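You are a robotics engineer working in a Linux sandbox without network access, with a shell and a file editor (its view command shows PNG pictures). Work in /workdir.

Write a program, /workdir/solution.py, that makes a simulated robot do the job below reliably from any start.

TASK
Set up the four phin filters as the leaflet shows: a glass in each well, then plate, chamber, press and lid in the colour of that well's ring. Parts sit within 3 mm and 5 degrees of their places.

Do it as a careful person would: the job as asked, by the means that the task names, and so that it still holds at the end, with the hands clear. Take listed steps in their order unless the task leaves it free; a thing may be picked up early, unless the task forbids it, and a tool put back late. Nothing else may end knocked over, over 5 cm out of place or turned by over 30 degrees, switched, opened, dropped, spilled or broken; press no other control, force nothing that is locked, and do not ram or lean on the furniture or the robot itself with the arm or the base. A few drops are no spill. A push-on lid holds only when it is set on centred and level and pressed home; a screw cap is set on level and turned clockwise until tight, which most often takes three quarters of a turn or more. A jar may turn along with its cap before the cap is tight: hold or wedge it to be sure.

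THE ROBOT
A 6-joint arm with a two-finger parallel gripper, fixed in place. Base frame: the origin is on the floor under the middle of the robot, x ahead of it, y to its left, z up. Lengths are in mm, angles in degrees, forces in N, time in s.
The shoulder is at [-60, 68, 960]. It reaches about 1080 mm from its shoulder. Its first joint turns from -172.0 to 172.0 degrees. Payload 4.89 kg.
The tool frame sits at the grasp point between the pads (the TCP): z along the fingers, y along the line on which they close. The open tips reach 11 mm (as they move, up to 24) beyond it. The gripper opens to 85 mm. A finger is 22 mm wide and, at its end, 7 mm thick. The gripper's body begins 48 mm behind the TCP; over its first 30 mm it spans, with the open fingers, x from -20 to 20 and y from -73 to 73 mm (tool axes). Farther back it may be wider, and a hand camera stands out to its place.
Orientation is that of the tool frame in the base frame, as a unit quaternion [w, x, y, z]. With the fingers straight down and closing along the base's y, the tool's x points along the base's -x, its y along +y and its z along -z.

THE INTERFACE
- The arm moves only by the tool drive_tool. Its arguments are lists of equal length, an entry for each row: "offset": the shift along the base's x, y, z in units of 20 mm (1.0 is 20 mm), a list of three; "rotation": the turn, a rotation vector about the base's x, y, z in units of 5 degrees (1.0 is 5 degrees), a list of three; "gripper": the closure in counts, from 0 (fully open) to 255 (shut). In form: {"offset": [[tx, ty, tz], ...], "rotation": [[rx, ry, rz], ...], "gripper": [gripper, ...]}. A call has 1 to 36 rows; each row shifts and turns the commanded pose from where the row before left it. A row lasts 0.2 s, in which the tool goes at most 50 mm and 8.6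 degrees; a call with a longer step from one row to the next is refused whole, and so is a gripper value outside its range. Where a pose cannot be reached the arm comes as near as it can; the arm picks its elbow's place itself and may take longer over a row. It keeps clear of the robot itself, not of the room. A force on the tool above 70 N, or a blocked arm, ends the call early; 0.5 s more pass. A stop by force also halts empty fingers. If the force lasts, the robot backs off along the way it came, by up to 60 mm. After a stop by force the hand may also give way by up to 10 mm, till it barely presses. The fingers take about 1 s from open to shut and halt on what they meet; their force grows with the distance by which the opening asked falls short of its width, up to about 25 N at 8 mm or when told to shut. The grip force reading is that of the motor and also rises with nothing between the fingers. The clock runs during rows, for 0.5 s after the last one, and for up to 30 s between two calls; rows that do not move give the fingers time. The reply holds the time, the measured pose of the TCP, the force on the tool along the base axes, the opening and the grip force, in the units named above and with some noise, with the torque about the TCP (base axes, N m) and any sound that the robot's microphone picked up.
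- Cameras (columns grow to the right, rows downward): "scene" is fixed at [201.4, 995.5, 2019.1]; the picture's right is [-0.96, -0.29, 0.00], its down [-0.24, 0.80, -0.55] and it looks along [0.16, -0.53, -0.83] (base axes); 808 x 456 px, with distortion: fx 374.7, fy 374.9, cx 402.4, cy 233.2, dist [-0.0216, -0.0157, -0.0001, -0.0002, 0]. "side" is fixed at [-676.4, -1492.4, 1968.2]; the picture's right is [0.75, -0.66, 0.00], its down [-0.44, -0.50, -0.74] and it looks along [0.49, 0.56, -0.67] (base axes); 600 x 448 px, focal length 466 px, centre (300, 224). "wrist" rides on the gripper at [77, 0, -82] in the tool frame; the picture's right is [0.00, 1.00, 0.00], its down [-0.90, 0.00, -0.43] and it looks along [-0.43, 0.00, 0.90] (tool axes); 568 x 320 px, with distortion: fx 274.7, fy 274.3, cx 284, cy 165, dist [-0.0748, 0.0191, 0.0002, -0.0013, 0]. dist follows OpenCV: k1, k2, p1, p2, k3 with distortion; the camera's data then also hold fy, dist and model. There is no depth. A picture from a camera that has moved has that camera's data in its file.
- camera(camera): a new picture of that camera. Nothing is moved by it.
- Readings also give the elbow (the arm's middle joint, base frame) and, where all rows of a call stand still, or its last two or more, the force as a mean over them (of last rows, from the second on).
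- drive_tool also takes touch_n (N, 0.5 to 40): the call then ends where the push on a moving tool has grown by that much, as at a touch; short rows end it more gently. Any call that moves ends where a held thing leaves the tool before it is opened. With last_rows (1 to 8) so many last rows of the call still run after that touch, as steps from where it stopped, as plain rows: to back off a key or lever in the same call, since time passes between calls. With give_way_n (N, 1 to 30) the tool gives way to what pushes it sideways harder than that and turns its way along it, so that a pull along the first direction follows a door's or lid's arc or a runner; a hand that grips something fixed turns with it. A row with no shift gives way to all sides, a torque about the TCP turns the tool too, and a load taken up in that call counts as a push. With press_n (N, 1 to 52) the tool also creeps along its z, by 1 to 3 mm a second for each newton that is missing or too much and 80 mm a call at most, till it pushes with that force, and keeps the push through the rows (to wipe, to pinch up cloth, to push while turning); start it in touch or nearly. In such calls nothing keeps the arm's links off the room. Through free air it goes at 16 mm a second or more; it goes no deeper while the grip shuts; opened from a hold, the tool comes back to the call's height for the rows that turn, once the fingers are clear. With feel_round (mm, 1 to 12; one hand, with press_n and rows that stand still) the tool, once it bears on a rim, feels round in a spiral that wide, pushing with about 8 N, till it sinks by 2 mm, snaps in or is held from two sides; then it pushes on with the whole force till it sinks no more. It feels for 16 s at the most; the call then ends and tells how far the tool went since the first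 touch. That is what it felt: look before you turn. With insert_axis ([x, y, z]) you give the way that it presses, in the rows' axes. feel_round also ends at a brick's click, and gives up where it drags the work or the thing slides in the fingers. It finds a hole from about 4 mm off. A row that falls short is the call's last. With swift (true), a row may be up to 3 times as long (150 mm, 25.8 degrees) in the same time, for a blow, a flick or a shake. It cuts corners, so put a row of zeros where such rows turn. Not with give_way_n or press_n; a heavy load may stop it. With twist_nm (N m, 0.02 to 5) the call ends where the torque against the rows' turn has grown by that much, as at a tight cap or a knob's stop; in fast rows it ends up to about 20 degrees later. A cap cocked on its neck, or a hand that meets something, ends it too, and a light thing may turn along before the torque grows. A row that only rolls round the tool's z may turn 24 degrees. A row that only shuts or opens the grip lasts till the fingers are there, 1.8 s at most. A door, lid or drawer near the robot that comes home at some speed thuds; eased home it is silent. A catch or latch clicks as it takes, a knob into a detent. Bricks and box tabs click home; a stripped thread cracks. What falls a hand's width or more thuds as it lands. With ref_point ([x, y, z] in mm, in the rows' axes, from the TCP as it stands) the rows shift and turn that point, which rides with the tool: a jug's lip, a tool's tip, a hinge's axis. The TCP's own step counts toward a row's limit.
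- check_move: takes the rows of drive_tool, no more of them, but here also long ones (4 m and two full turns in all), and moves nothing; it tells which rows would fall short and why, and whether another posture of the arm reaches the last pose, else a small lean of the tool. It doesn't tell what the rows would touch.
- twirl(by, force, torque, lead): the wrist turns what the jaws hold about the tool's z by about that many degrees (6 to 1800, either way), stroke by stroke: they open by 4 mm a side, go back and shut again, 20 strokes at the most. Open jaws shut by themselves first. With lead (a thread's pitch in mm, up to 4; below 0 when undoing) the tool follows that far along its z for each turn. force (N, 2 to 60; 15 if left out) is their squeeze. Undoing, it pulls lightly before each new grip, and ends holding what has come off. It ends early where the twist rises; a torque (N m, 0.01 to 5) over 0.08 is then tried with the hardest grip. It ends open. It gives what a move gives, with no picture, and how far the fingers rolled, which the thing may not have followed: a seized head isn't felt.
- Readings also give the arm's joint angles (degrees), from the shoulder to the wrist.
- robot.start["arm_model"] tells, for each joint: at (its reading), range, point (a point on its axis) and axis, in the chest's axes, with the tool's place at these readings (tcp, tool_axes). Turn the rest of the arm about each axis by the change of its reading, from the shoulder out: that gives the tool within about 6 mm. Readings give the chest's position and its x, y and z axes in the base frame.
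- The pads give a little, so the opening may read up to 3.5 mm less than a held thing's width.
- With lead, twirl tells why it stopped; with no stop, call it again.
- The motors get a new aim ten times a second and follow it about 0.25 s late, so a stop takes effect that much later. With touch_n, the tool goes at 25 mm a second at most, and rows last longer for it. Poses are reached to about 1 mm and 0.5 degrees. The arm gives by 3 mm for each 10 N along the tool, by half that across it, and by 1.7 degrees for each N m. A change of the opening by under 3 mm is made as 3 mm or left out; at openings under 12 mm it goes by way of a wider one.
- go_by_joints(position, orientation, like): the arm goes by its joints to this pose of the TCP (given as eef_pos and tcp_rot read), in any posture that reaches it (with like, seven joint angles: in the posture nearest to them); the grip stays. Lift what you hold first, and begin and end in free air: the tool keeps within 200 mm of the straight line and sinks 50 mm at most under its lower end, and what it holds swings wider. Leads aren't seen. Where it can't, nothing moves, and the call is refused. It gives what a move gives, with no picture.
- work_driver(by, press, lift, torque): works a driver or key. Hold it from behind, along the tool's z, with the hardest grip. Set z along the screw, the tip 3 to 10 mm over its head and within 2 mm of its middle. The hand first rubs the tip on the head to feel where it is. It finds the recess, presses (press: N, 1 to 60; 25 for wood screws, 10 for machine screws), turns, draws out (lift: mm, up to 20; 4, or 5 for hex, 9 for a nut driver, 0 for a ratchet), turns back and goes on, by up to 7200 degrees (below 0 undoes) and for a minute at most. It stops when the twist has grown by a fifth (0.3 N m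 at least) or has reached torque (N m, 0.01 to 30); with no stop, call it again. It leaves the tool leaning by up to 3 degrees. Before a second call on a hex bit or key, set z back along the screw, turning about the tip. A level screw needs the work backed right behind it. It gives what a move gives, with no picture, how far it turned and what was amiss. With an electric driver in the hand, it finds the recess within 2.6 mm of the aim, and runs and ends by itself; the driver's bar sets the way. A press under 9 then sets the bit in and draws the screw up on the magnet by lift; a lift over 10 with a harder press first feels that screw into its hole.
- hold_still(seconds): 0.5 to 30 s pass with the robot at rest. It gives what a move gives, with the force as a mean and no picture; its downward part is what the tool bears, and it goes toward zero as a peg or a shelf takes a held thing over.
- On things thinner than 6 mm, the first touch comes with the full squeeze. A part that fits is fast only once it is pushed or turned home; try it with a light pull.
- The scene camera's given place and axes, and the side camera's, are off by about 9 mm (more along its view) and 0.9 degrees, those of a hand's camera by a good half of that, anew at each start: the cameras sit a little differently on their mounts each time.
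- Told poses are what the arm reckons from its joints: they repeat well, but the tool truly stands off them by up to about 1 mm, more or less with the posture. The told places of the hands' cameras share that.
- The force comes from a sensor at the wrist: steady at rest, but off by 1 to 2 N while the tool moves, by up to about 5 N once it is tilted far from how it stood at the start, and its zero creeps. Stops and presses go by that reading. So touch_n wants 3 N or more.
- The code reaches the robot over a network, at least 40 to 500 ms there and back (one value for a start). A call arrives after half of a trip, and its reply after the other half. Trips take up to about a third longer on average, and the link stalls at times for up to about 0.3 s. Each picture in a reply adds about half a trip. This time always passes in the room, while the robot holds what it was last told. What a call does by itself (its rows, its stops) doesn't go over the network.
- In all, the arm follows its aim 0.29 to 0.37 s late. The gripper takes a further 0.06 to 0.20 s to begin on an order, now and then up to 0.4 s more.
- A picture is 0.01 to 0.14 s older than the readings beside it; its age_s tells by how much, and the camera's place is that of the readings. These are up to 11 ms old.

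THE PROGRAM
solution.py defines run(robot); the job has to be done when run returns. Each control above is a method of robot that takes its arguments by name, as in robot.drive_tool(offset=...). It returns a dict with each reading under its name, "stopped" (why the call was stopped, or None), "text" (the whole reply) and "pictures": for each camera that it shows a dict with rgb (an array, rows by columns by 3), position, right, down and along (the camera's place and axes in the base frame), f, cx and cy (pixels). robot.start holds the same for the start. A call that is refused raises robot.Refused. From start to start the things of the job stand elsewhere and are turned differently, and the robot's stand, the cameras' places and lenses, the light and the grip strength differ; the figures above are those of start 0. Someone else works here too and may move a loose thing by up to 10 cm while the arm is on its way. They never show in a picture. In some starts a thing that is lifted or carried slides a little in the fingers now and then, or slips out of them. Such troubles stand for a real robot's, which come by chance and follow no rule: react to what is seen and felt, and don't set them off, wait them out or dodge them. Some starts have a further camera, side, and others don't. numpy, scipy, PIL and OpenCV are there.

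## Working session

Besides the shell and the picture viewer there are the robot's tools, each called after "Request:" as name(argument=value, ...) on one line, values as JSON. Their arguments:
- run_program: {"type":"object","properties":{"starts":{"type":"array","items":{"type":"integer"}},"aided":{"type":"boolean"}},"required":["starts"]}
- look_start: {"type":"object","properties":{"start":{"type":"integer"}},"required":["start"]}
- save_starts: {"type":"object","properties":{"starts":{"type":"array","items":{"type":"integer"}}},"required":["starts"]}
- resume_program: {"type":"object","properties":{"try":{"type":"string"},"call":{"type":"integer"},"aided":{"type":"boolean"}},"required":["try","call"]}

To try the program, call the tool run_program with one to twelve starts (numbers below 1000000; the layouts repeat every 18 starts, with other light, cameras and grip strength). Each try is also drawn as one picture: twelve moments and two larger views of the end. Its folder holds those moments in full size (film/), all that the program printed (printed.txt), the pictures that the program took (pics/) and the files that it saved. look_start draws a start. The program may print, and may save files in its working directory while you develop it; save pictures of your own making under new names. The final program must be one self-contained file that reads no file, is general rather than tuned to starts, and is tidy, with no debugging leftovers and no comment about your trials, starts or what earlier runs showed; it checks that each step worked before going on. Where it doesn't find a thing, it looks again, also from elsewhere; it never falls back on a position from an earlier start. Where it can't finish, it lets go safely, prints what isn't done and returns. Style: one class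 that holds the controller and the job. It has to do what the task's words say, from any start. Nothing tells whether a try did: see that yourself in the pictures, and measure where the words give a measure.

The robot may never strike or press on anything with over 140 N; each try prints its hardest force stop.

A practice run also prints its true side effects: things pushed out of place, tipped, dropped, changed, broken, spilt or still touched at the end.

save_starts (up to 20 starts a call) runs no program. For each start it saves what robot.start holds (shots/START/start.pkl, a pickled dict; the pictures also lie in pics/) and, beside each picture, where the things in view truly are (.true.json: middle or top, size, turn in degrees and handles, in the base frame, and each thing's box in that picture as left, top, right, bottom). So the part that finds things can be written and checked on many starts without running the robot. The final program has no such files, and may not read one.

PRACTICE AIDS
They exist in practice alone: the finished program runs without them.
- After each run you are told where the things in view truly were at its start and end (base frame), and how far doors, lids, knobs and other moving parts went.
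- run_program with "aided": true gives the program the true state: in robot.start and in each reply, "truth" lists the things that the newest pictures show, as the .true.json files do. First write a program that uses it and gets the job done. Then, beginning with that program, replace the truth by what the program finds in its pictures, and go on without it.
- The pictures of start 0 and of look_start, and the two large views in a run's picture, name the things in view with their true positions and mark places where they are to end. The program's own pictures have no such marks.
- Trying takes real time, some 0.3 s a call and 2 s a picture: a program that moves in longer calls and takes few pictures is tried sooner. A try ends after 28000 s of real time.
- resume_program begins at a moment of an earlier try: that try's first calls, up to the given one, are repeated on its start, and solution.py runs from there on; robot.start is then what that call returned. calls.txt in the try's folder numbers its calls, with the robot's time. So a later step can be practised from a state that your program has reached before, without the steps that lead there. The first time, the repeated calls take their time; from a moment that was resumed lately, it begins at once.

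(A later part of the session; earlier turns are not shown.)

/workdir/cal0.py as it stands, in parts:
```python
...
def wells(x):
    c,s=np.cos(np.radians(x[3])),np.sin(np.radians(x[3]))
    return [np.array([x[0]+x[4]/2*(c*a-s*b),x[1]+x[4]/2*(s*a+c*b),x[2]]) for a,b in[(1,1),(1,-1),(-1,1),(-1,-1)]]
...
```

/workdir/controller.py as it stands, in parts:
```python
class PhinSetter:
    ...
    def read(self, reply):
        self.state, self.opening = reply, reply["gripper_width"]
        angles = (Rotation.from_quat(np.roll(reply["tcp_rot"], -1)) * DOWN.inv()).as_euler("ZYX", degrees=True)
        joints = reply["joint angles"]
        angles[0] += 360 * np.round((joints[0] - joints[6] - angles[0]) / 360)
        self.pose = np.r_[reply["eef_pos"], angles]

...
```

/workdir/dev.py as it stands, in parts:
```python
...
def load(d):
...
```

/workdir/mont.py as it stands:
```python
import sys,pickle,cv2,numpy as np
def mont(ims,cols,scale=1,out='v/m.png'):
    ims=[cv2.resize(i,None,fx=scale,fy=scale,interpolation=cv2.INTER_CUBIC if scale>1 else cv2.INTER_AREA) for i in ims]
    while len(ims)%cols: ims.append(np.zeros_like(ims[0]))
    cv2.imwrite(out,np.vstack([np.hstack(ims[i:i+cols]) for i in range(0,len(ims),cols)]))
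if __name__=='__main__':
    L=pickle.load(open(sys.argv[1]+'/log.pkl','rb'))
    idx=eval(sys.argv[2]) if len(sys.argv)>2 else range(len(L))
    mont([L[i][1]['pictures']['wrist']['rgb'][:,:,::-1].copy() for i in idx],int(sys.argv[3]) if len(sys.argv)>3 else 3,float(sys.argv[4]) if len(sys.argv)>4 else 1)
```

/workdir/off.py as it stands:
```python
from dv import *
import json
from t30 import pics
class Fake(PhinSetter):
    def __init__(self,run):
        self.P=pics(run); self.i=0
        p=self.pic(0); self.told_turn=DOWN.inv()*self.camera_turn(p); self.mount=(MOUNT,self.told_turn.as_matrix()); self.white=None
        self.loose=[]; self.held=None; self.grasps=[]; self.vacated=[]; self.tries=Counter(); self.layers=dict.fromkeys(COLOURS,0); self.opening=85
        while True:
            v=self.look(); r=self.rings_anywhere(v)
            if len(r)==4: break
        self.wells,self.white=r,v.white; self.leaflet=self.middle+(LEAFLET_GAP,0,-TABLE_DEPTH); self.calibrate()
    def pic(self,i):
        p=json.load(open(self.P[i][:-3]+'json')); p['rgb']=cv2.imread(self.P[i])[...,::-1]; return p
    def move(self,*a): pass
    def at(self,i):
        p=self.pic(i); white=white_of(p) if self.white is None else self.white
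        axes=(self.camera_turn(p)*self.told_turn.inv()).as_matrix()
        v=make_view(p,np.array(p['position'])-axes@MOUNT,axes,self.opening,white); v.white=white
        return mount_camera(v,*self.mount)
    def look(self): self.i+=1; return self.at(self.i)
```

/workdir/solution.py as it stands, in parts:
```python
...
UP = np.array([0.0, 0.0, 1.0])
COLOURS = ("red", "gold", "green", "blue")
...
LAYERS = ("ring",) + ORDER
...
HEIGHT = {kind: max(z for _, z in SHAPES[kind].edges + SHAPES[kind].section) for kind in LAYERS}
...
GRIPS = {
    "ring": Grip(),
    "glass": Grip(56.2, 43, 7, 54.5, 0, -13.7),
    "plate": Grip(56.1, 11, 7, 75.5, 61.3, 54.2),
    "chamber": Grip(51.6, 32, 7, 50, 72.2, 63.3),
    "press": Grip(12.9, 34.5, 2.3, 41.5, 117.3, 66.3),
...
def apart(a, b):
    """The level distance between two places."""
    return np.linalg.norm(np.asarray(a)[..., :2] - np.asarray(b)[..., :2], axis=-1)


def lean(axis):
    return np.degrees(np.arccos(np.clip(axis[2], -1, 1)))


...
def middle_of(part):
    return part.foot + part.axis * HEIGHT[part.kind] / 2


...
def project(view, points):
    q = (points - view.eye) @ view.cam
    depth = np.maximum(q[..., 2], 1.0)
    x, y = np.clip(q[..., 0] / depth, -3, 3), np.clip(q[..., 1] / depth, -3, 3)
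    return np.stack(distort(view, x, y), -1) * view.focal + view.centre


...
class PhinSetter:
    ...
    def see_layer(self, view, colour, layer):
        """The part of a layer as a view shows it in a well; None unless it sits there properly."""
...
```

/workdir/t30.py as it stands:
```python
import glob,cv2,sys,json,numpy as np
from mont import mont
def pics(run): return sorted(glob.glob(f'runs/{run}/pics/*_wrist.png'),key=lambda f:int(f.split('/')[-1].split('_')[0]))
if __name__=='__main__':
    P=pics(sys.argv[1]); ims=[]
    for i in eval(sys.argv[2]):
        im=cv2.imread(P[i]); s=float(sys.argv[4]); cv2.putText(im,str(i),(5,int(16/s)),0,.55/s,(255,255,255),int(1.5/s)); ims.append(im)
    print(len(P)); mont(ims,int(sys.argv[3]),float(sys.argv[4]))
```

```bash
cd /workdir && md5sum solution.py runs/029_start511/solution.py; for s in $(seq 511 522); do d=runs/029_start$s; echo -n "$s:$(ls $d/pics/*_wrist.png | wc -l)[$(cat $d/printed.txt | head -3)] "; done; echo
cat > t45.py <<'E'
from off import *
from multiprocessing import Pool
def work(s):
    F=Fake(f'029_start{s}'); F.opening=73; last={}
    for i in range(15,len(F.P)):
        v=F.at(i)
        for c in COLOURS:
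            for n in range(1,6):
                pose=F.wells[c]+(GRIPS[LAYERS[n]].seat+HEIGHT[LAYERS[n]])*UP
                if abs(v.eye[2]-pose[2]-205)<3 and np.linalg.norm(project(v,pose)-v.centre+(0,94))<8:
                    p=F.see_layer(v,c,n)
                    if p: last[c,n]=(apart(middle_of(p),F.wells[c]),lean(p.axis),i)
    g=[last.get(('green',n)) for n in range(1,6)]; pr=[last.get((c,4)) for c in COLOURS]
    return '%d seen %d/20 green off %s presses %s worst off %.1f lean %.1f'%(s,len(last),' '.join('%.1f'%x[0] for x in g if x),' '.join('%.1f'%x[0] for x in pr if x),max(x[0] for x in last.values()),max(x[1] for x in last.values()))
if __name__=='__main__': print('\n'.join(Pool(4).map(work,range(511,523))))
E
python3 t45.py
python3 - <<'E'
from t30 import pics
import cv2,shutil
from mont import mont
ims=[]
for s in range(511,523):
    im=cv2.imread(pics(f'029_start{s}')[-2]); cv2.putText(im,str(s),(5,30),0,1,(255,255,255),2); ims.append(im)
mont(ims,4,.55); shutil.copy('v/m.png','v/ends.png')
for s in (511,518,519):
    P=pics(f'029_start{s}'); ims=[]
    for i in range(14,len(P)):
        im=cv2.imread(P[i]); cv2.putText(im,str(i),(5,60),0,2,(255,255,255),5); ims.append(im)
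    mont(ims,12,.225); shutil.copy('v/m.png',f'v/a{s}.png')
E
```

```text
3e11060e35dc33c5c7165ca1a743f8da  solution.py
3e11060e35dc33c5c7165ca1a743f8da  runs/029_start511/solution.py
511:137[] 512:126[] 513:133[] 514:120[] 515:122[] 516:127[] 517:127[] 518:137[] 519:136[] 520:122[] 521:122[] 522:127[] 
511 seen 20/20 green off 0.4 0.6 0.3 0.9 0.7 presses 0.6 1.5 0.9 1.1 worst off 1.5 lean 1.5
512 seen 20/20 green off 0.6 0.3 1.3 0.5 0.3 presses 0.3 1.7 0.5 1.2 worst off 1.7 lean 1.4
513 seen 20/20 green off 0.3 0.3 0.5 1.5 0.2 presses 0.8 1.6 1.5 0.2 worst off 1.6 lean 1.5
514 seen 20/20 green off 0.8 0.8 0.8 1.3 1.2 presses 1.8 0.5 1.3 0.4 worst off 1.8 lean 1.3
515 seen 20/20 green off 0.9 0.8 0.8 0.2 0.2 presses 1.6 0.7 0.2 0.9 worst off 1.6 lean 3.1
516 seen 20/20 green off 1.2 0.5 0.1 1.0 0.7 presses 1.5 0.7 1.0 0.6 worst off 1.5 lean 1.7
517 seen 20/20 green off 0.5 0.2 0.7 0.4 1.1 presses 1.8 1.4 0.4 1.3 worst off 1.8 lean 1.6
518 seen 20/20 green off 1.6 0.3 0.7 0.8 1.4 presses 1.8 1.2 0.8 1.1 worst off 1.8 lean 1.3
519 seen 20/20 green off 0.5 0.8 0.6 0.1 1.2 presses 0.8 0.7 0.1 1.1 worst off 1.2 lean 1.4
520 seen 20/20 green off 0.7 0.8 0.7 0.9 1.1 presses 0.8 0.8 0.9 0.8 worst off 1.1 lean 2.4
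521 seen 17/20 green off 0.3 0.8 0.4 0.7 0.4 presses 0.9 0.7 2.2 worst off 2.2 lean 2.1
522 seen 20/20 green off 0.4 0.1 0.3 1.2 1.5 presses 0.6 0.3 1.2 1.4 worst off 1.5 lean 1.1
```

View /workdir/v/ends.png

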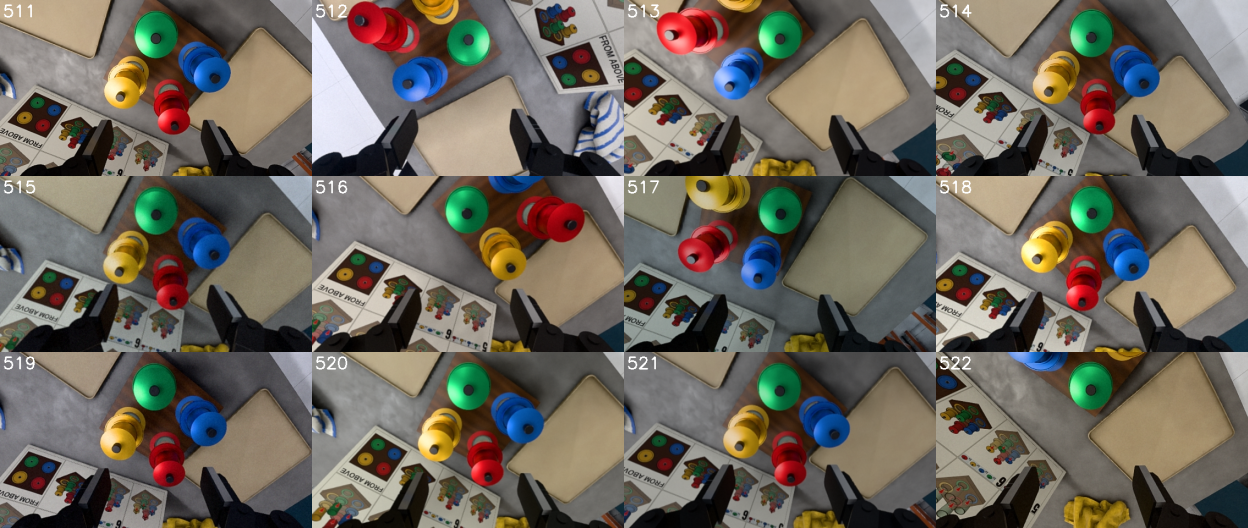

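View /workdir/v/a511.png

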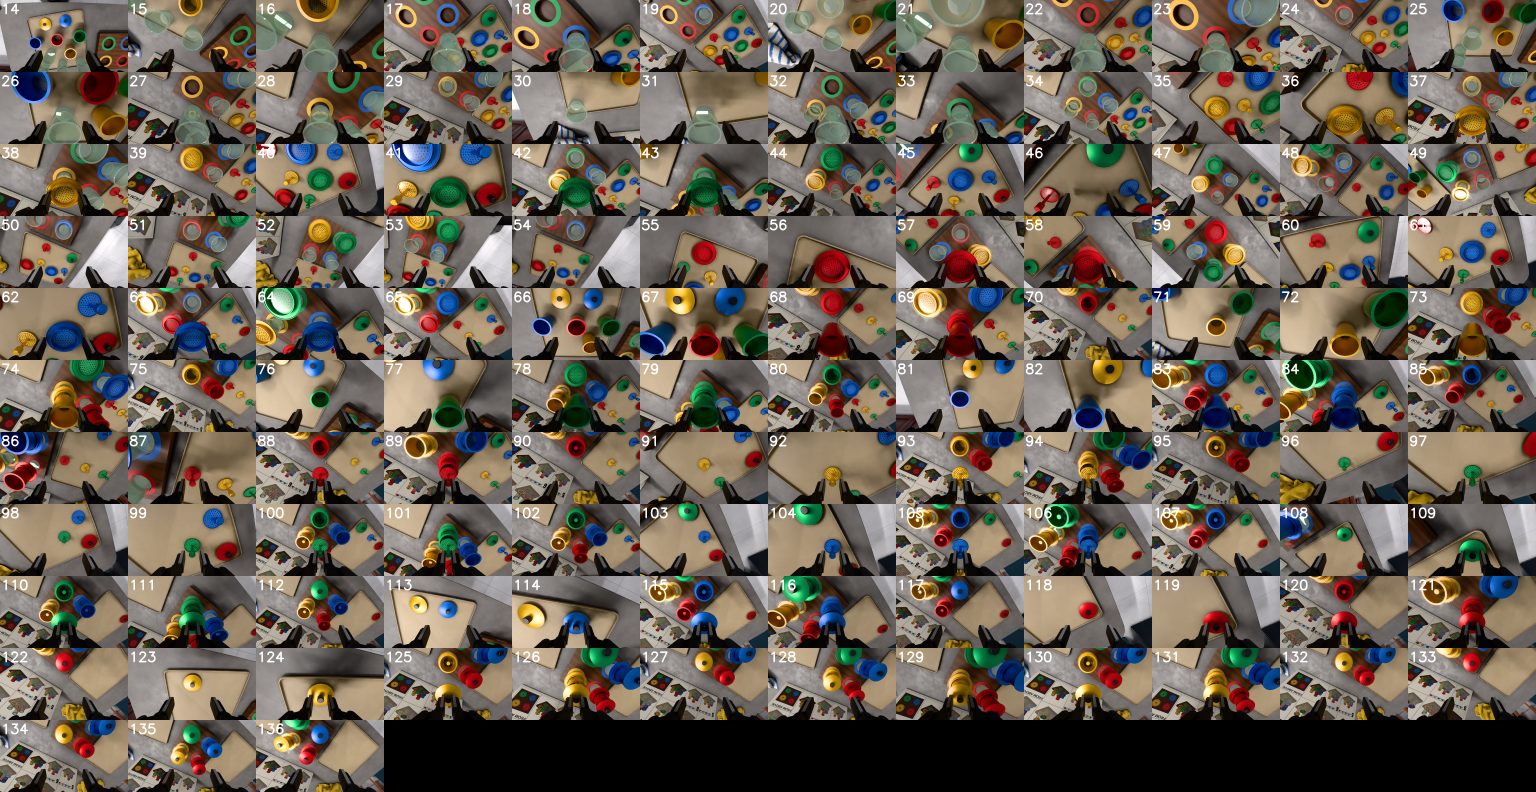

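View /workdir/v/a518.png

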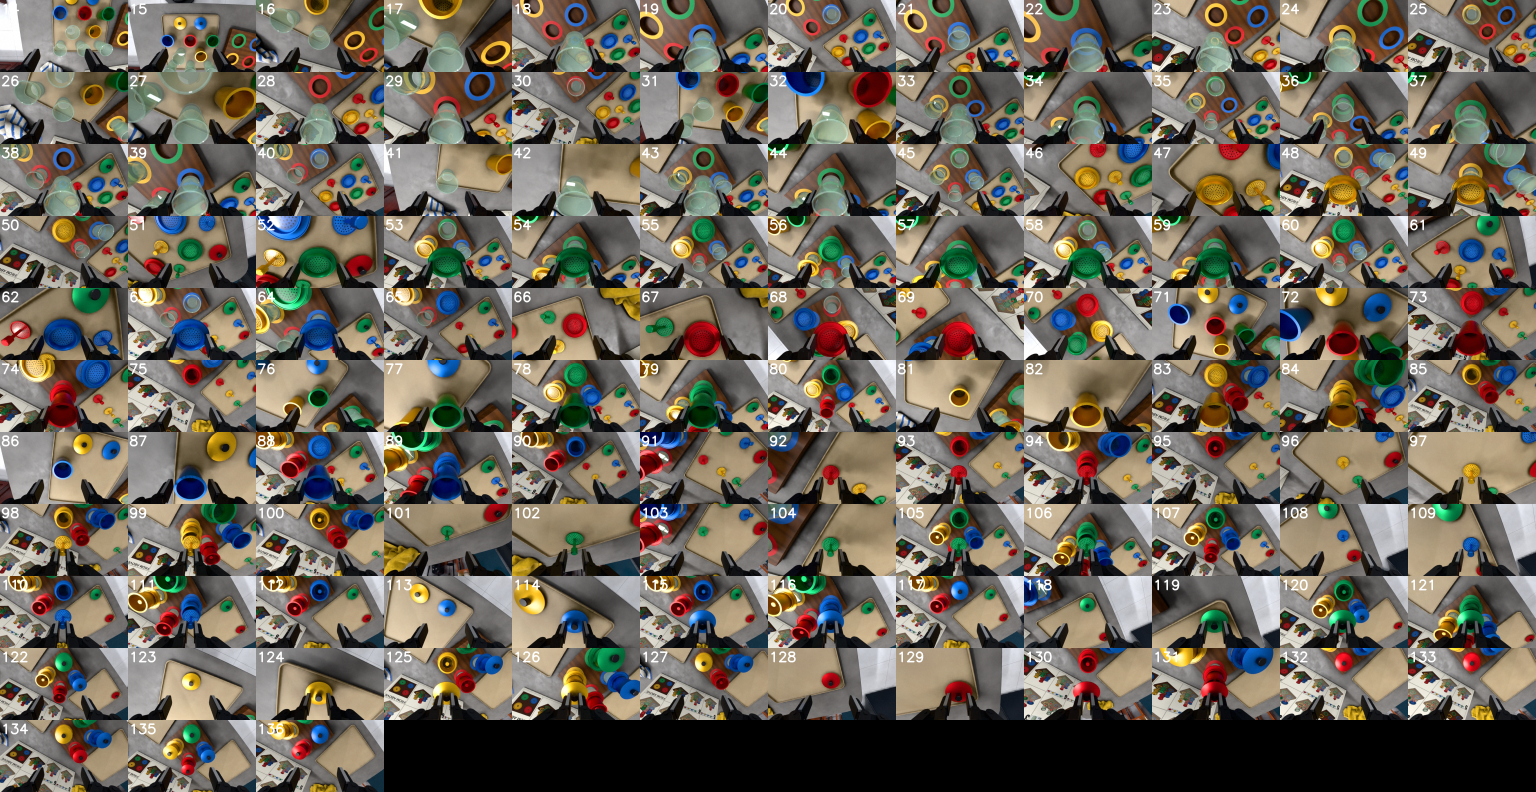

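View /workdir/v/a519.png

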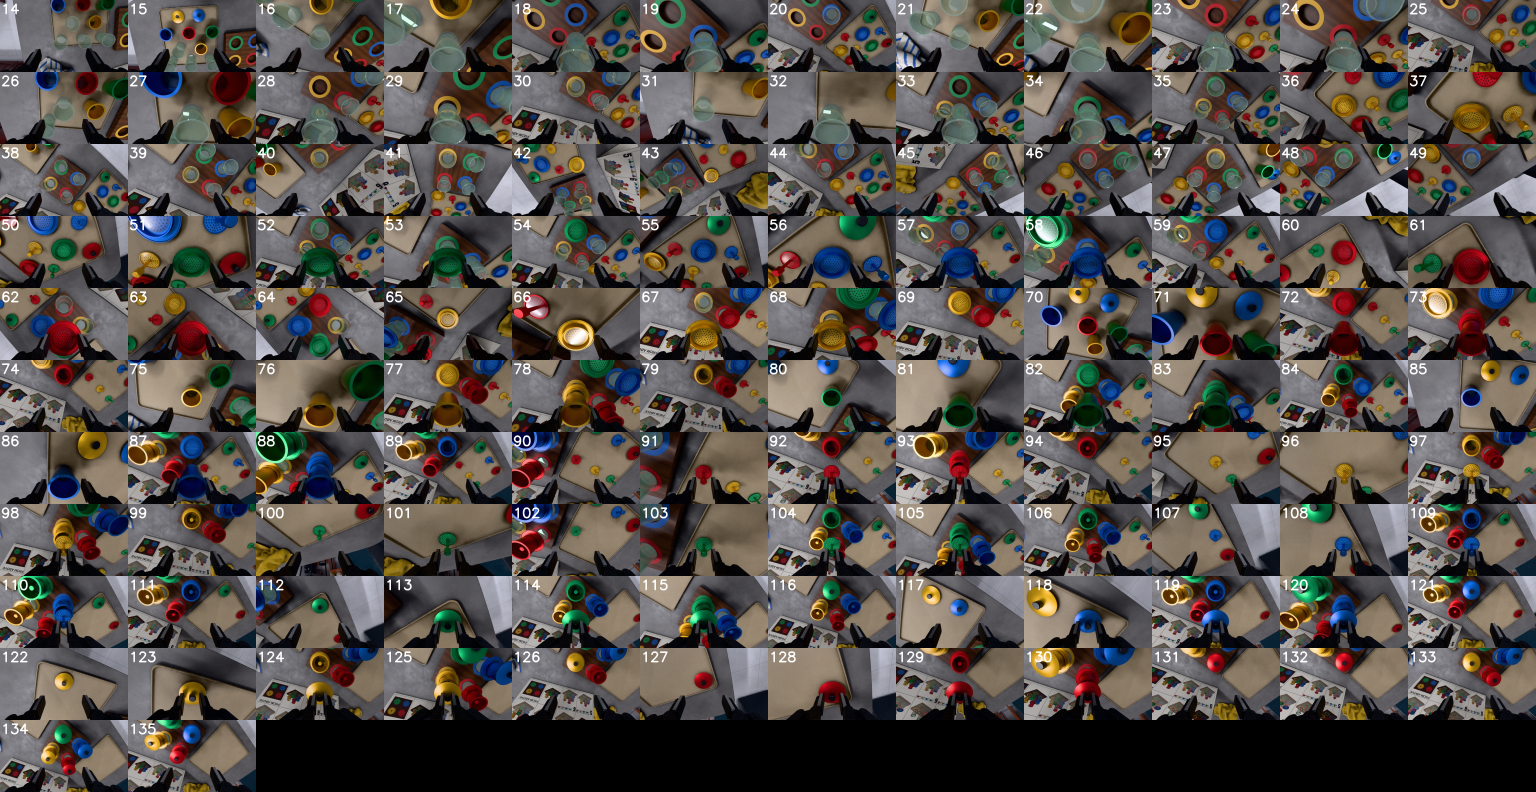

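```bash
cd /workdir && md5sum solution.py final_029.py && wc -l solution.py && ls -d */029_start* 029_start* 2>/dev/null; cat t30.py
```

```text
3e11060e35dc33c5c7165ca1a743f8da  solution.py
3e11060e35dc33c5c7165ca1a743f8da  final_029.py
1295 solution.py
runs/029_start511
runs/029_start512
runs/029_start513
runs/029_start514
runs/029_start515
runs/029_start516
runs/029_start517
runs/029_start518
runs/029_start519
runs/029_start520
runs/029_start521
runs/029_start522
import glob,cv2,sys,json,numpy as np
from mont import mont
def pics(run): return sorted(glob.glob(f'runs/{run}/pics/*_wrist.png'),key=lambda f:int(f.split('/')[-1].split('_')[0]))
if __name__=='__main__':
    P=pics(sys.argv[1]); ims=[]
    for i in eval(sys.argv[2]):
        im=cv2.imread(P[i]); s=float(sys.argv[4]); cv2.putText(im,str(i),(5,int(16/s)),0,.55/s,(255,255,255),int(1.5/s)); ims.append(im)
    print(len(P)); mont(ims,int(sys.argv[3]),float(sys.argv[4]))
```

```bash
cd /workdir && python3 - <<'E'
import re
for run in ['029_start519']:
    L=open(f'runs/{run}/calls.txt').read().splitlines()
    n=0
    for i,l in enumerate(L):
        if 'camera' in l:
            n+=1
            if n==36: a=i
            if n==41: b=i
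    for l in L[a:b+1]: print(l[:260])
E
python3 t30.py 029_start521 "range(72,101)" 6 .42 && cp v/m.png v/m521.png; python3 t30.py 029_start513 "range(0,133)" 12 .24 && cp v/m.png v/m513.png
```

```text
122 307.9 s camera
123 310.9 s drive_tool
124 312.7 s drive_tool
125 314.3 s drive_tool
126 318.3 s drive_tool
127 318.7 s camera
128 321.2 s drive_tool
129 323.8 s drive_tool
130 326.8 s drive_tool
131 328.0 s drive_tool
132 330.6 s drive_tool
133 333.1 s drive_tool
134 336.3 s drive_tool
135 336.7 s camera
136 341.1 s drive_tool
137 341.4 s camera
138 346.2 s drive_tool
139 346.5 s camera
140 352.9 s drive_tool
141 353.2 s camera
122
133
```

View /workdir/v/m521.png

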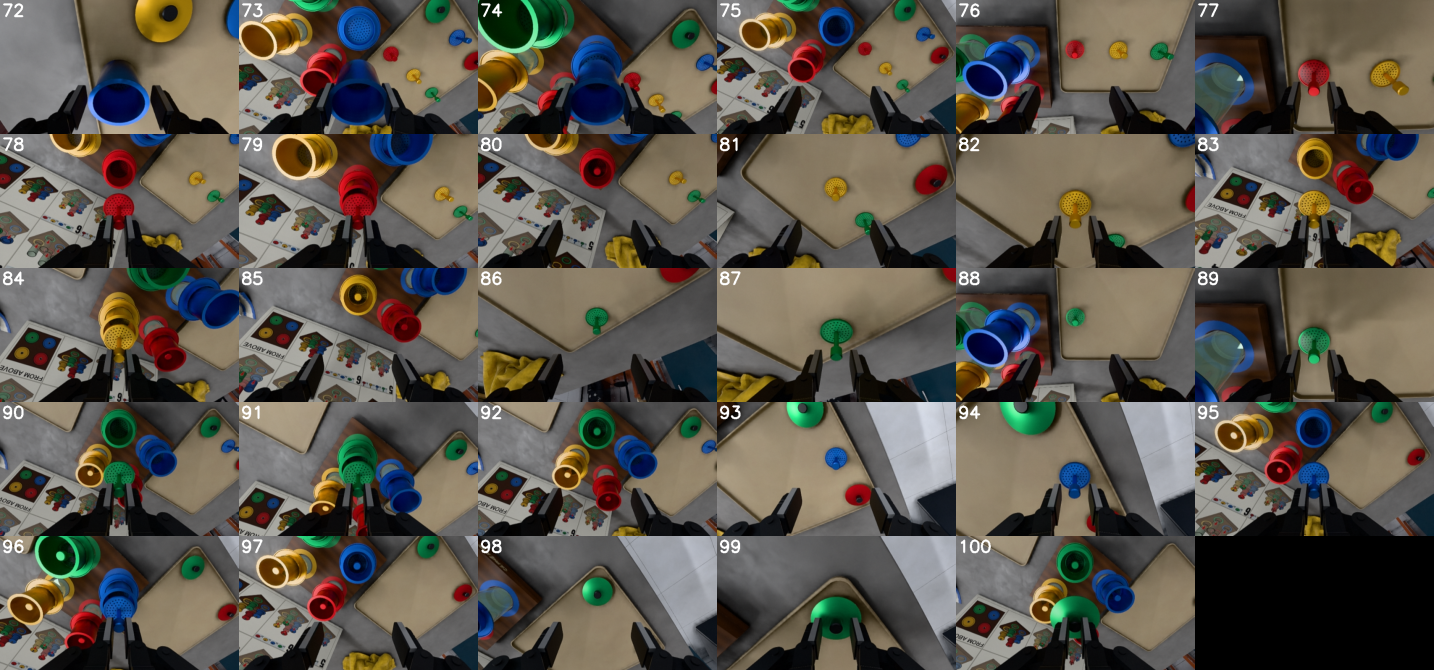

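View /workdir/v/m513.png

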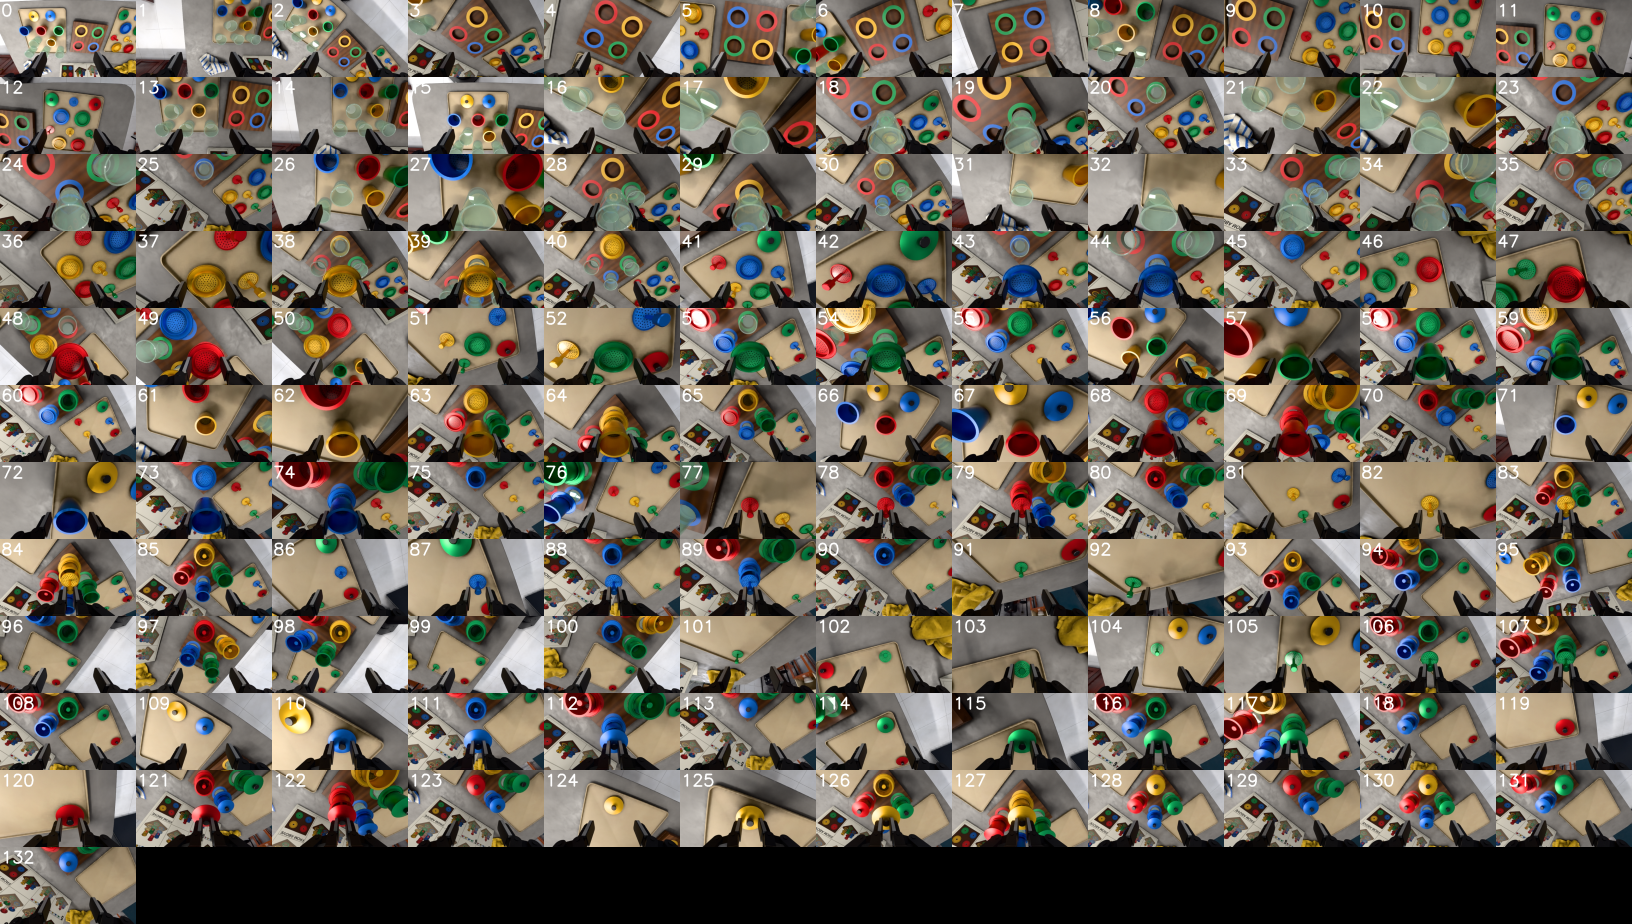

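```bash
cd /workdir && python3 t30.py 029_start513 "[86,91,92,93,101,102,103,104,105,106,107,108]" 4 .7 && cp v/m.png v/m513.png; python3 t30.py 029_start519 "range(36,52)" 4 .7 && cp v/m.png v/m519.png; ls runs/029_start519 runs/029_start519/film; python3 - <<'E'
import glob,json
for run,idx in (('029_start513',range(90,95)),('029_start519',range(36,41))):
    P=sorted(glob.glob(f'runs/{run}/pics/*_wrist.png'),key=lambda f:int(f.split('/')[-1].split('_')[0]))
    for i in idx:
        j=json.load(open(P[i].replace('.png','.json')))
        print(run,i,P[i].split('/')[-1],{k:v for k,v in j.items() if k in('position','time_s','age_s')})
E
sed -n 122,150p runs/029_start519/calls.txt; grep -n "def " controller.py
```

```text
133
136
runs/029_start519:
calls.txt
film
film.png
pics
printed.txt
solution.py

runs/029_start519/film:
00_0s.png
01_41s.png
02_95s.png
03_140s.png
04_200s.png
05_279s.png
06_442s.png
07_613s.png
08_760s.png
09_891s.png
10_1100s.png
11_1285s.png
029_start513 90 412_wrist.png {'position': [615.5, 494.9, 1067.8], 'age_s': 0.05}
029_start513 91 415_wrist.png {'position': [526.4, 731.1, 902.8], 'age_s': 0.045}
029_start513 92 420_wrist.png {'position': [539.4, 752.2, 839.4], 'age_s': 0.021}
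029_start513 93 424_wrist.png {'position': [549.6, 441.0, 1094.3], 'age_s': 0.033}
029_start513 94 426_wrist.png {'position': [559.3, 547.7, 1066.8], 'age_s': 0.023}
029_start519 36 155_wrist.png {'position': [604.4, 631.5, 908.9], 'age_s': 0.048}
029_start519 37 161_wrist.png {'position': [607.7, 634.7, 839.9], 'age_s': 0.036}
029_start519 38 170_wrist.png {'position': [594.2, 453.8, 1096.1], 'age_s': 0.056}
029_start519 39 172_wrist.png {'position': [674.6, 431.8, 1033.5], 'age_s': 0.054}
029_start519 40 175_wrist.png {'position': [654.5, 442.2, 1033.3], 'age_s': 0.054}
122 307.9 s camera
123 310.9 s drive_tool
124 312.7 s drive_tool
125 314.3 s drive_tool
126 318.3 s drive_tool
127 318.7 s camera
128 321.2 s drive_tool
129 323.8 s drive_tool
130 326.8 s drive_tool
131 328.0 s drive_tool
132 330.6 s drive_tool
133 333.1 s drive_tool
134 336.3 s drive_tool
135 336.7 s camera
136 341.1 s drive_tool
137 341.4 s camera
138 346.2 s drive_tool
139 346.5 s camera
140 352.9 s drive_tool
141 353.2 s camera
142 355.2 s drive_tool
143 356.4 s drive_tool
144 364.4 s drive_tool
145 364.8 s camera
146 371.2 s drive_tool
147 371.6 s camera
148 378.2 s drive_tool
149 378.6 s camera
150 385.9 s drive_tool
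9:    def __init__(self, robot):
29:    def require(condition, trouble):
33:    def attempt(self, step, *arguments):
44:    def read(self, reply):
51:    def drive(self, poses, **options):
71:    def move(self, goal, step=30.0):
74:    def feel_to(self, goal, step=4.5):
79:    def travel(self, goal):
87:    def approach(self, goal):
92:    def rise(self):
96:    def set_opening(self, width):
103:    def camera_turn(picture):
106:    def look(self):
114:    def look_from(self, pose):
118:    def viewpoint(self, target, depth, yaw, pitch, roll=0.0, above=0.0):
128:    def middle(self):
132:    def tray(self):
136:    def rings_in(view, level, around, span):
147:    def rings_anywhere(self, view):
160:    def swing(self, goal):
169:    def find_carrier(self):
191:    def calibrate(self):
203:        def unpack(x):
208:        def misses(x):
220:    def follow_carrier(self):
240:    def seat_of(self, colour, kind):
243:    def stacked(self):
247:    def covered(self, colour):
251:    def see_layer(self, view, colour, layer):
268:    def over_well(self, colour, layer, yaw, pitch=0.0, roll=0.0):
273:    def check_layer(self, colour, layer):
282:    def check_new_layer(self, colour):
295:    def check_stacks(self):
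304:    def kinds_left(self):
307:    def forget(self, part):
310:    def remember(self, part):
317:    def wanted(self, kind, colour):
321:    def urgency(self, part):
326:    def scan(self, view):
347:    def survey(self, done, wide=False):
356:    def examine(self, place, kind, colour, turn):
370:    def search(self, kind, colour, count=1):
372:        def done():
394:    def skyline(self, place):
405:    def obstacles(self, but=None):
413:    def choose(self, options, opening, points):
427:    def grip_width(part):
430:    def grasp_pose(self, part, angles):
442:    def plan_grasp(self, part):
464:    def fetch(self, kind, colour):
486:    def pick(self, part, grasp):
513:    def way_out(self, part):
520:        def room(by):
525:    def lift(self, part):
536:    def see_held(self, view):
540:        def fit(slide, swing, doubt, search):
559:    def upright_pose(self, foot, yaw):
566:    def ways_to(self, foot):
572:    def lower(self, goal):
581:    def release(self):
588:    def set_aside(self):
608:    def place(self, colour):
638:    def prepare(self):
643:    def next_well(self):
645:        def rank(colour):
655:    def install(self, colour):
665:    def recover(self, colour, layer):
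676:    def build(self):
683:    def let_go(self):
688:    def run(self):
703:def run(robot):
```

View /workdir/v/m513.png

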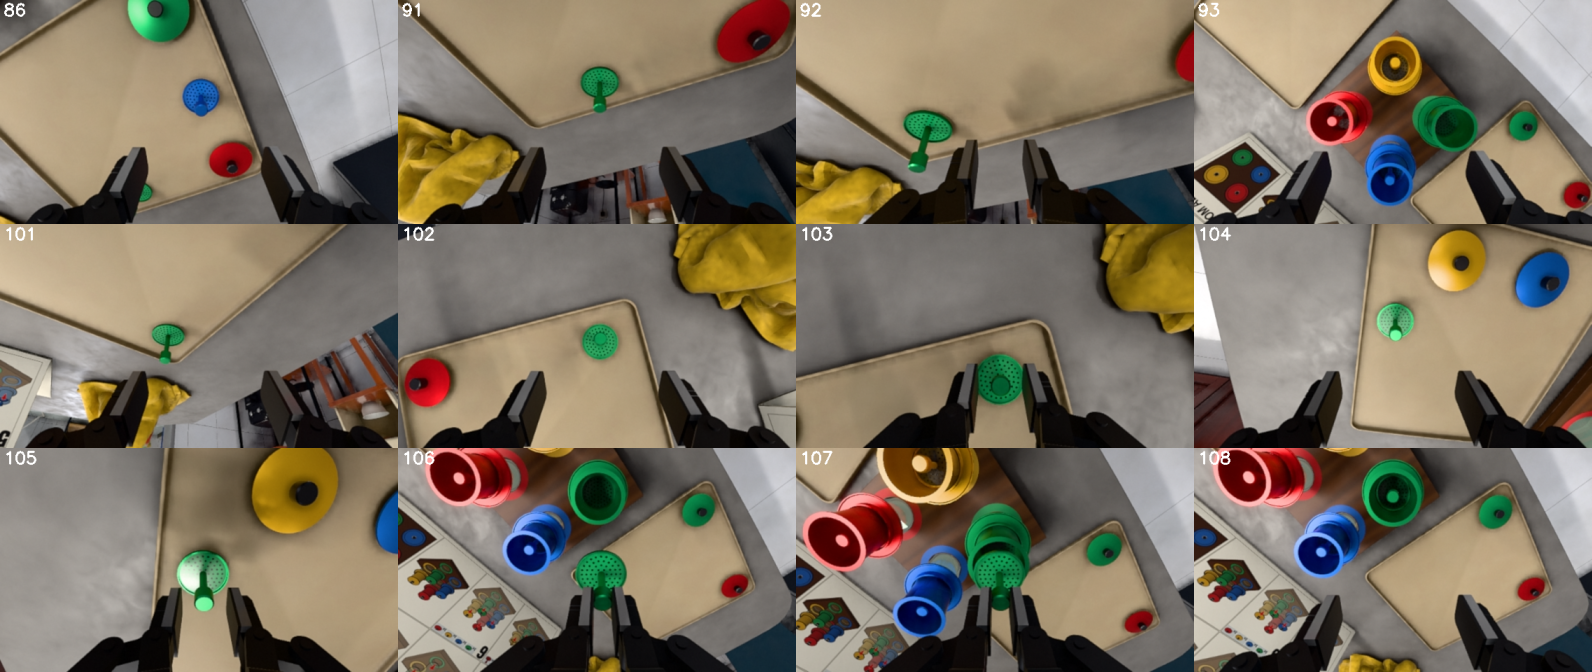

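View /workdir/v/m519.png

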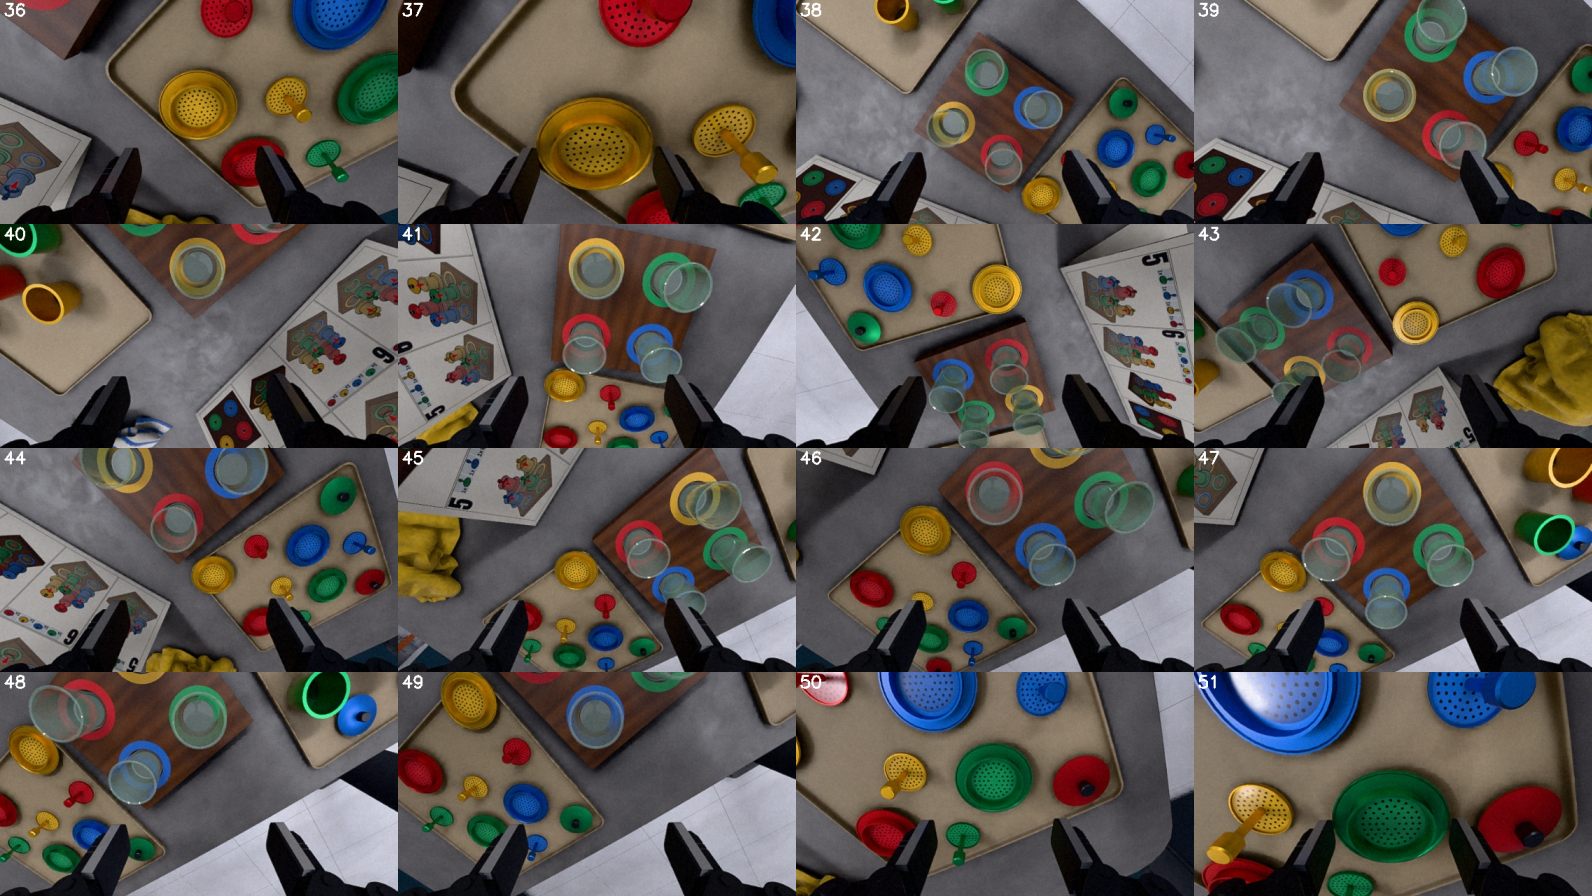

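```bash
cd /workdir && sed -n 44,100p controller.py; sed -n 464,535p controller.py; sed -n 655,703p controller.py; cat runs/029_start5*/printed.txt | head; for r in runs/029_start5*; do cmp -s $r/solution.py solution.py && echo same || echo DIFF; done | sort | uniq -c
```

```text
    def read(self, reply):
        self.state, self.opening = reply, reply["gripper_width"]
        angles = (Rotation.from_quat(np.roll(reply["tcp_rot"], -1)) * DOWN.inv()).as_euler("ZYX", degrees=True)
        joints = reply["joint angles"]
        angles[0] += 360 * np.round((joints[0] - joints[6] - angles[0]) / 360)
        self.pose = np.r_[reply["eef_pos"], angles]

    def drive(self, poses, **options):
        """Runs rows through the poses; False if something stopped them. Raises if a held part is lost."""
        poses = np.vstack([self.pose, poses, poses[-1]])
        turns = turn_of(poses)
        offsets = np.diff(poses[:, :3], axis=0) / 20
        rotations = (turns[1:] * turns[:-1].inv()).as_rotvec(degrees=True) / 5
        for rows in np.array_split(np.arange(len(offsets)), -(-len(offsets) // 36)):
            self.read(self.robot.drive_tool(offset=offsets[rows].tolist(), rotation=rotations[rows].tolist(),
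                                            gripper=[self.count] * len(rows), **options))
            stopped = self.state["stopped"] or ""
            halted = stopped or "out of reach" in self.state["text"]
            if self.held and "left the tool" in stopped:
                self.set_opening(0)
            if self.held and self.opening < self.held.width - 8:
                self.held, self.last_place = None, self.pose[:3]
                raise RuntimeError("the part slipped out of the fingers")
            if halted:
                return False
        return True

    def move(self, goal, step=30.0):
        return self.drive([within_reach(p) for p in eased(self.pose, goal, step)])

    def feel_to(self, goal, step=4.5):
        """Creeps toward a pose; False if the hand touches something on the way."""
        rows = int(max(np.linalg.norm(goal[:3] - self.pose[:3]), np.linalg.norm(goal[3:] - self.pose[3:])) / step) + 1
        return self.drive(np.linspace(self.pose, goal, rows + 1)[1:], touch_n=4)

    def travel(self, goal):
        """Goes to a pose, or to above it, without coming near anything that stands on the table."""
        way = np.vstack([self.pose, [within_reach(p) for p in eased(self.pose, goal)]])
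        safe = np.array([self.skyline(p) + hang(p, self.opening, self.held) for p in way])
        rows = np.arange(len(way))
        way[:, 2] = np.maximum(way[:, 2], (safe - 25 * abs(rows[:, None] - rows)).max(1))
        return self.drive([within_reach(p) for p in (*eased(self.pose, way[0]), *way[1:])])

    def approach(self, goal):
        """Travels to above a pose and feels its way down to it."""
        self.require(self.travel(goal), "the arm didn't get to its place")
        self.require(self.feel_to(goal), "something was in the way")

    def rise(self):
        """Goes straight up, clear even of parts that lie on one another."""
        self.move(shifted(self.pose, max(self.tray + 230 - self.pose[2], 0) * UP))

    def set_opening(self, width):
        self.count = int(np.clip(round(3 * (85.2 - width)), 0, 255))
        self.read(self.robot.drive_tool(offset=[[0, 0, 0]], rotation=[[0, 0, 0]], gripper=[self.count]))

    # ----- the camera
    def fetch(self, kind, colour):
        """Goes to a part until it is seen from close by where it was expected, and picks it up."""
        for _ in range(6):
            self.search(kind, colour)
            part = self.wanted(kind, colour)[0]
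            self.last_place, opening = part.foot, min(self.grip_width(part) + 17, 85)
            grasp = self.plan_grasp(part)
            if grasp is None:
                self.grasps.append((part.foot, np.inf))
                self.forget(part)
                raise RuntimeError("there was no room to grip it")
            gap = clearance(grasp, opening, self.obstacles(part))
            self.set_opening(max(opening, 73))
            view = self.look_from(backed(grasp, 70))
            self.scan(view)
            seen = [p for p in self.wanted(kind, colour) if p.view is view and apart(p.foot, self.last_place) < 8]
            if not seen:
                self.forget(part)
            elif clearance(grasp, opening, self.obstacles(seen[0])) > min(gap - 3, 7):
                return self.pick(seen[0], self.grasp_pose(seen[0], grasp[3:]))
        raise RuntimeError("it wasn't seen twice in one place")

    def pick(self, part, grasp):
        """Comes down round a part, checks that it's between the fingers, grips it and lifts it."""
        width = self.grip_width(part)
        self.grasps.append((part.foot, grasp[3]))
        self.set_opening(min(width + 17, 85))
        self.approach(backed(grasp, 62))
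        touched = not self.feel_to(grasp)
        self.require(not touched or np.linalg.norm(self.pose[:3] - grasp[:3]) < 4, "something was in the way")
        doubt = (4, 4, 2, 2, 2) if part.stray else (4, 4, 0.2, 0.01, 0.01)
        seen = fit_part([self.look()], part.kind, part.foot, part.axis, doubt, search=5)
        least = 0.35 if toppled(part) or part.kind == "plate" else 0.5
        self.require(seen.score > least and apart(seen.foot, part.foot) < 6, "it wasn't between the fingers")
        if apart(seen.foot, part.foot) > 1.5:
            self.feel_to(shifted(self.pose, (seen.foot - part.foot) * (1, 1, 0)))
        self.set_opening(0)
        if abs(self.opening - width) > 4:
            self.set_opening(min(width + 17, 85))
            raise RuntimeError("the fingers didn't close on it properly")
        back = turn_of(self.pose).inv()
        axis = back.apply(seen.axis)
        self.held = Record(kind=part.kind, colour=part.colour, width=self.opening, axis=unit(axis * (1, 0, 1)),
                           foot=back.apply(seen.foot - self.pose[:3]) * (1, 0, 1),
                           awkward=toppled(part) or part.kind == "press" and lean(-axis) > 6)
        self.forget(part)
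        self.lift(part)
        self.grasps = [(foot, yaw) for foot, yaw in self.grasps if apart(foot, part.foot) >= 10]

    def way_out(self, part):
        """The way to lift a stray: along its axis out of a stack, else up and away from its neighbours."""
        if apart(part.foot, list(self.wells.values())).min() < 15 and not toppled(part):
            return part.axis
        points, own = self.obstacles(), points_on(part)
        tree = KDTree(points)

        def room(by):
            return min(tree.query(own + by)[0].min(), clearance(shifted(self.pose, by), self.opening, points), 12)

        return max([UP, *unit(circle(0.3, 1, 8))], key=lambda way: sum(room(far * way) for far in (8, 20, 40, 60, 80)))

    def lift(self, part):
        """Lifts a gripped part; a stray by feel, as it may be caught on something."""
        if not part.stray:
            self.vacated.append(part.foot)
            return self.require(self.move(shifted(self.pose, 60 * UP), 15), "it couldn't be lifted")
        start = self.pose
        if not self.feel_to(shifted(start, 80 * self.way_out(part))):
            self.feel_to(start)
            self.release()
            raise RuntimeError("it was caught on something")

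    def install(self, colour):
        """Brings the next part to a well. One that can't go in as it is gripped is stood up and taken anew."""
        for _ in range(4):
            if self.held:
                self.set_aside()
            self.fetch(ORDER[self.layers[colour]], colour)
            if not self.held.awkward:
                return self.place(colour)
        raise RuntimeError("it couldn't be stood up")

    def recover(self, colour, layer):
        """Empties the hand and finds out where the carrier, the stacks and the part for a well now are."""
        if self.held:
            self.set_aside()
        self.rise()
        self.set_opening(85)
        self.follow_carrier()
        if self.layers[colour] == layer and not self.check_new_layer(colour):
            self.search(ORDER[layer], colour, 1 if layer else list(self.layers.values()).count(0))
        self.check_stacks()

    def build(self):
        while colour := self.next_well():
            layer = self.layers[colour]
            self.tries[colour, layer] += 1
            if not self.attempt(self.install, colour):
                self.attempt(self.recover, colour, layer) or self.attempt(self.recover, colour, layer)

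    def let_go(self):
        if not self.attempt(self.set_aside) and self.held:
            self.feel_to(np.r_[self.pose[:2], self.tray, self.pose[3:]])
            self.release()

    def run(self):
        if any(self.attempt(self.prepare) for _ in range(3)):
            while self.next_well():
                self.build()
                if self.held:
                    self.attempt(self.let_go)
                self.attempt(self.check_stacks)
            self.attempt(self.rise)
        for colour, layer in self.layers.items():
            if layer < len(ORDER):
                print(f"Not done: {', '.join(ORDER[layer:])} of the {colour} filter.")
        if self.kinds_left():
            print(f"The last trouble: {self.trouble}.")


def run(robot):
     12 same
```

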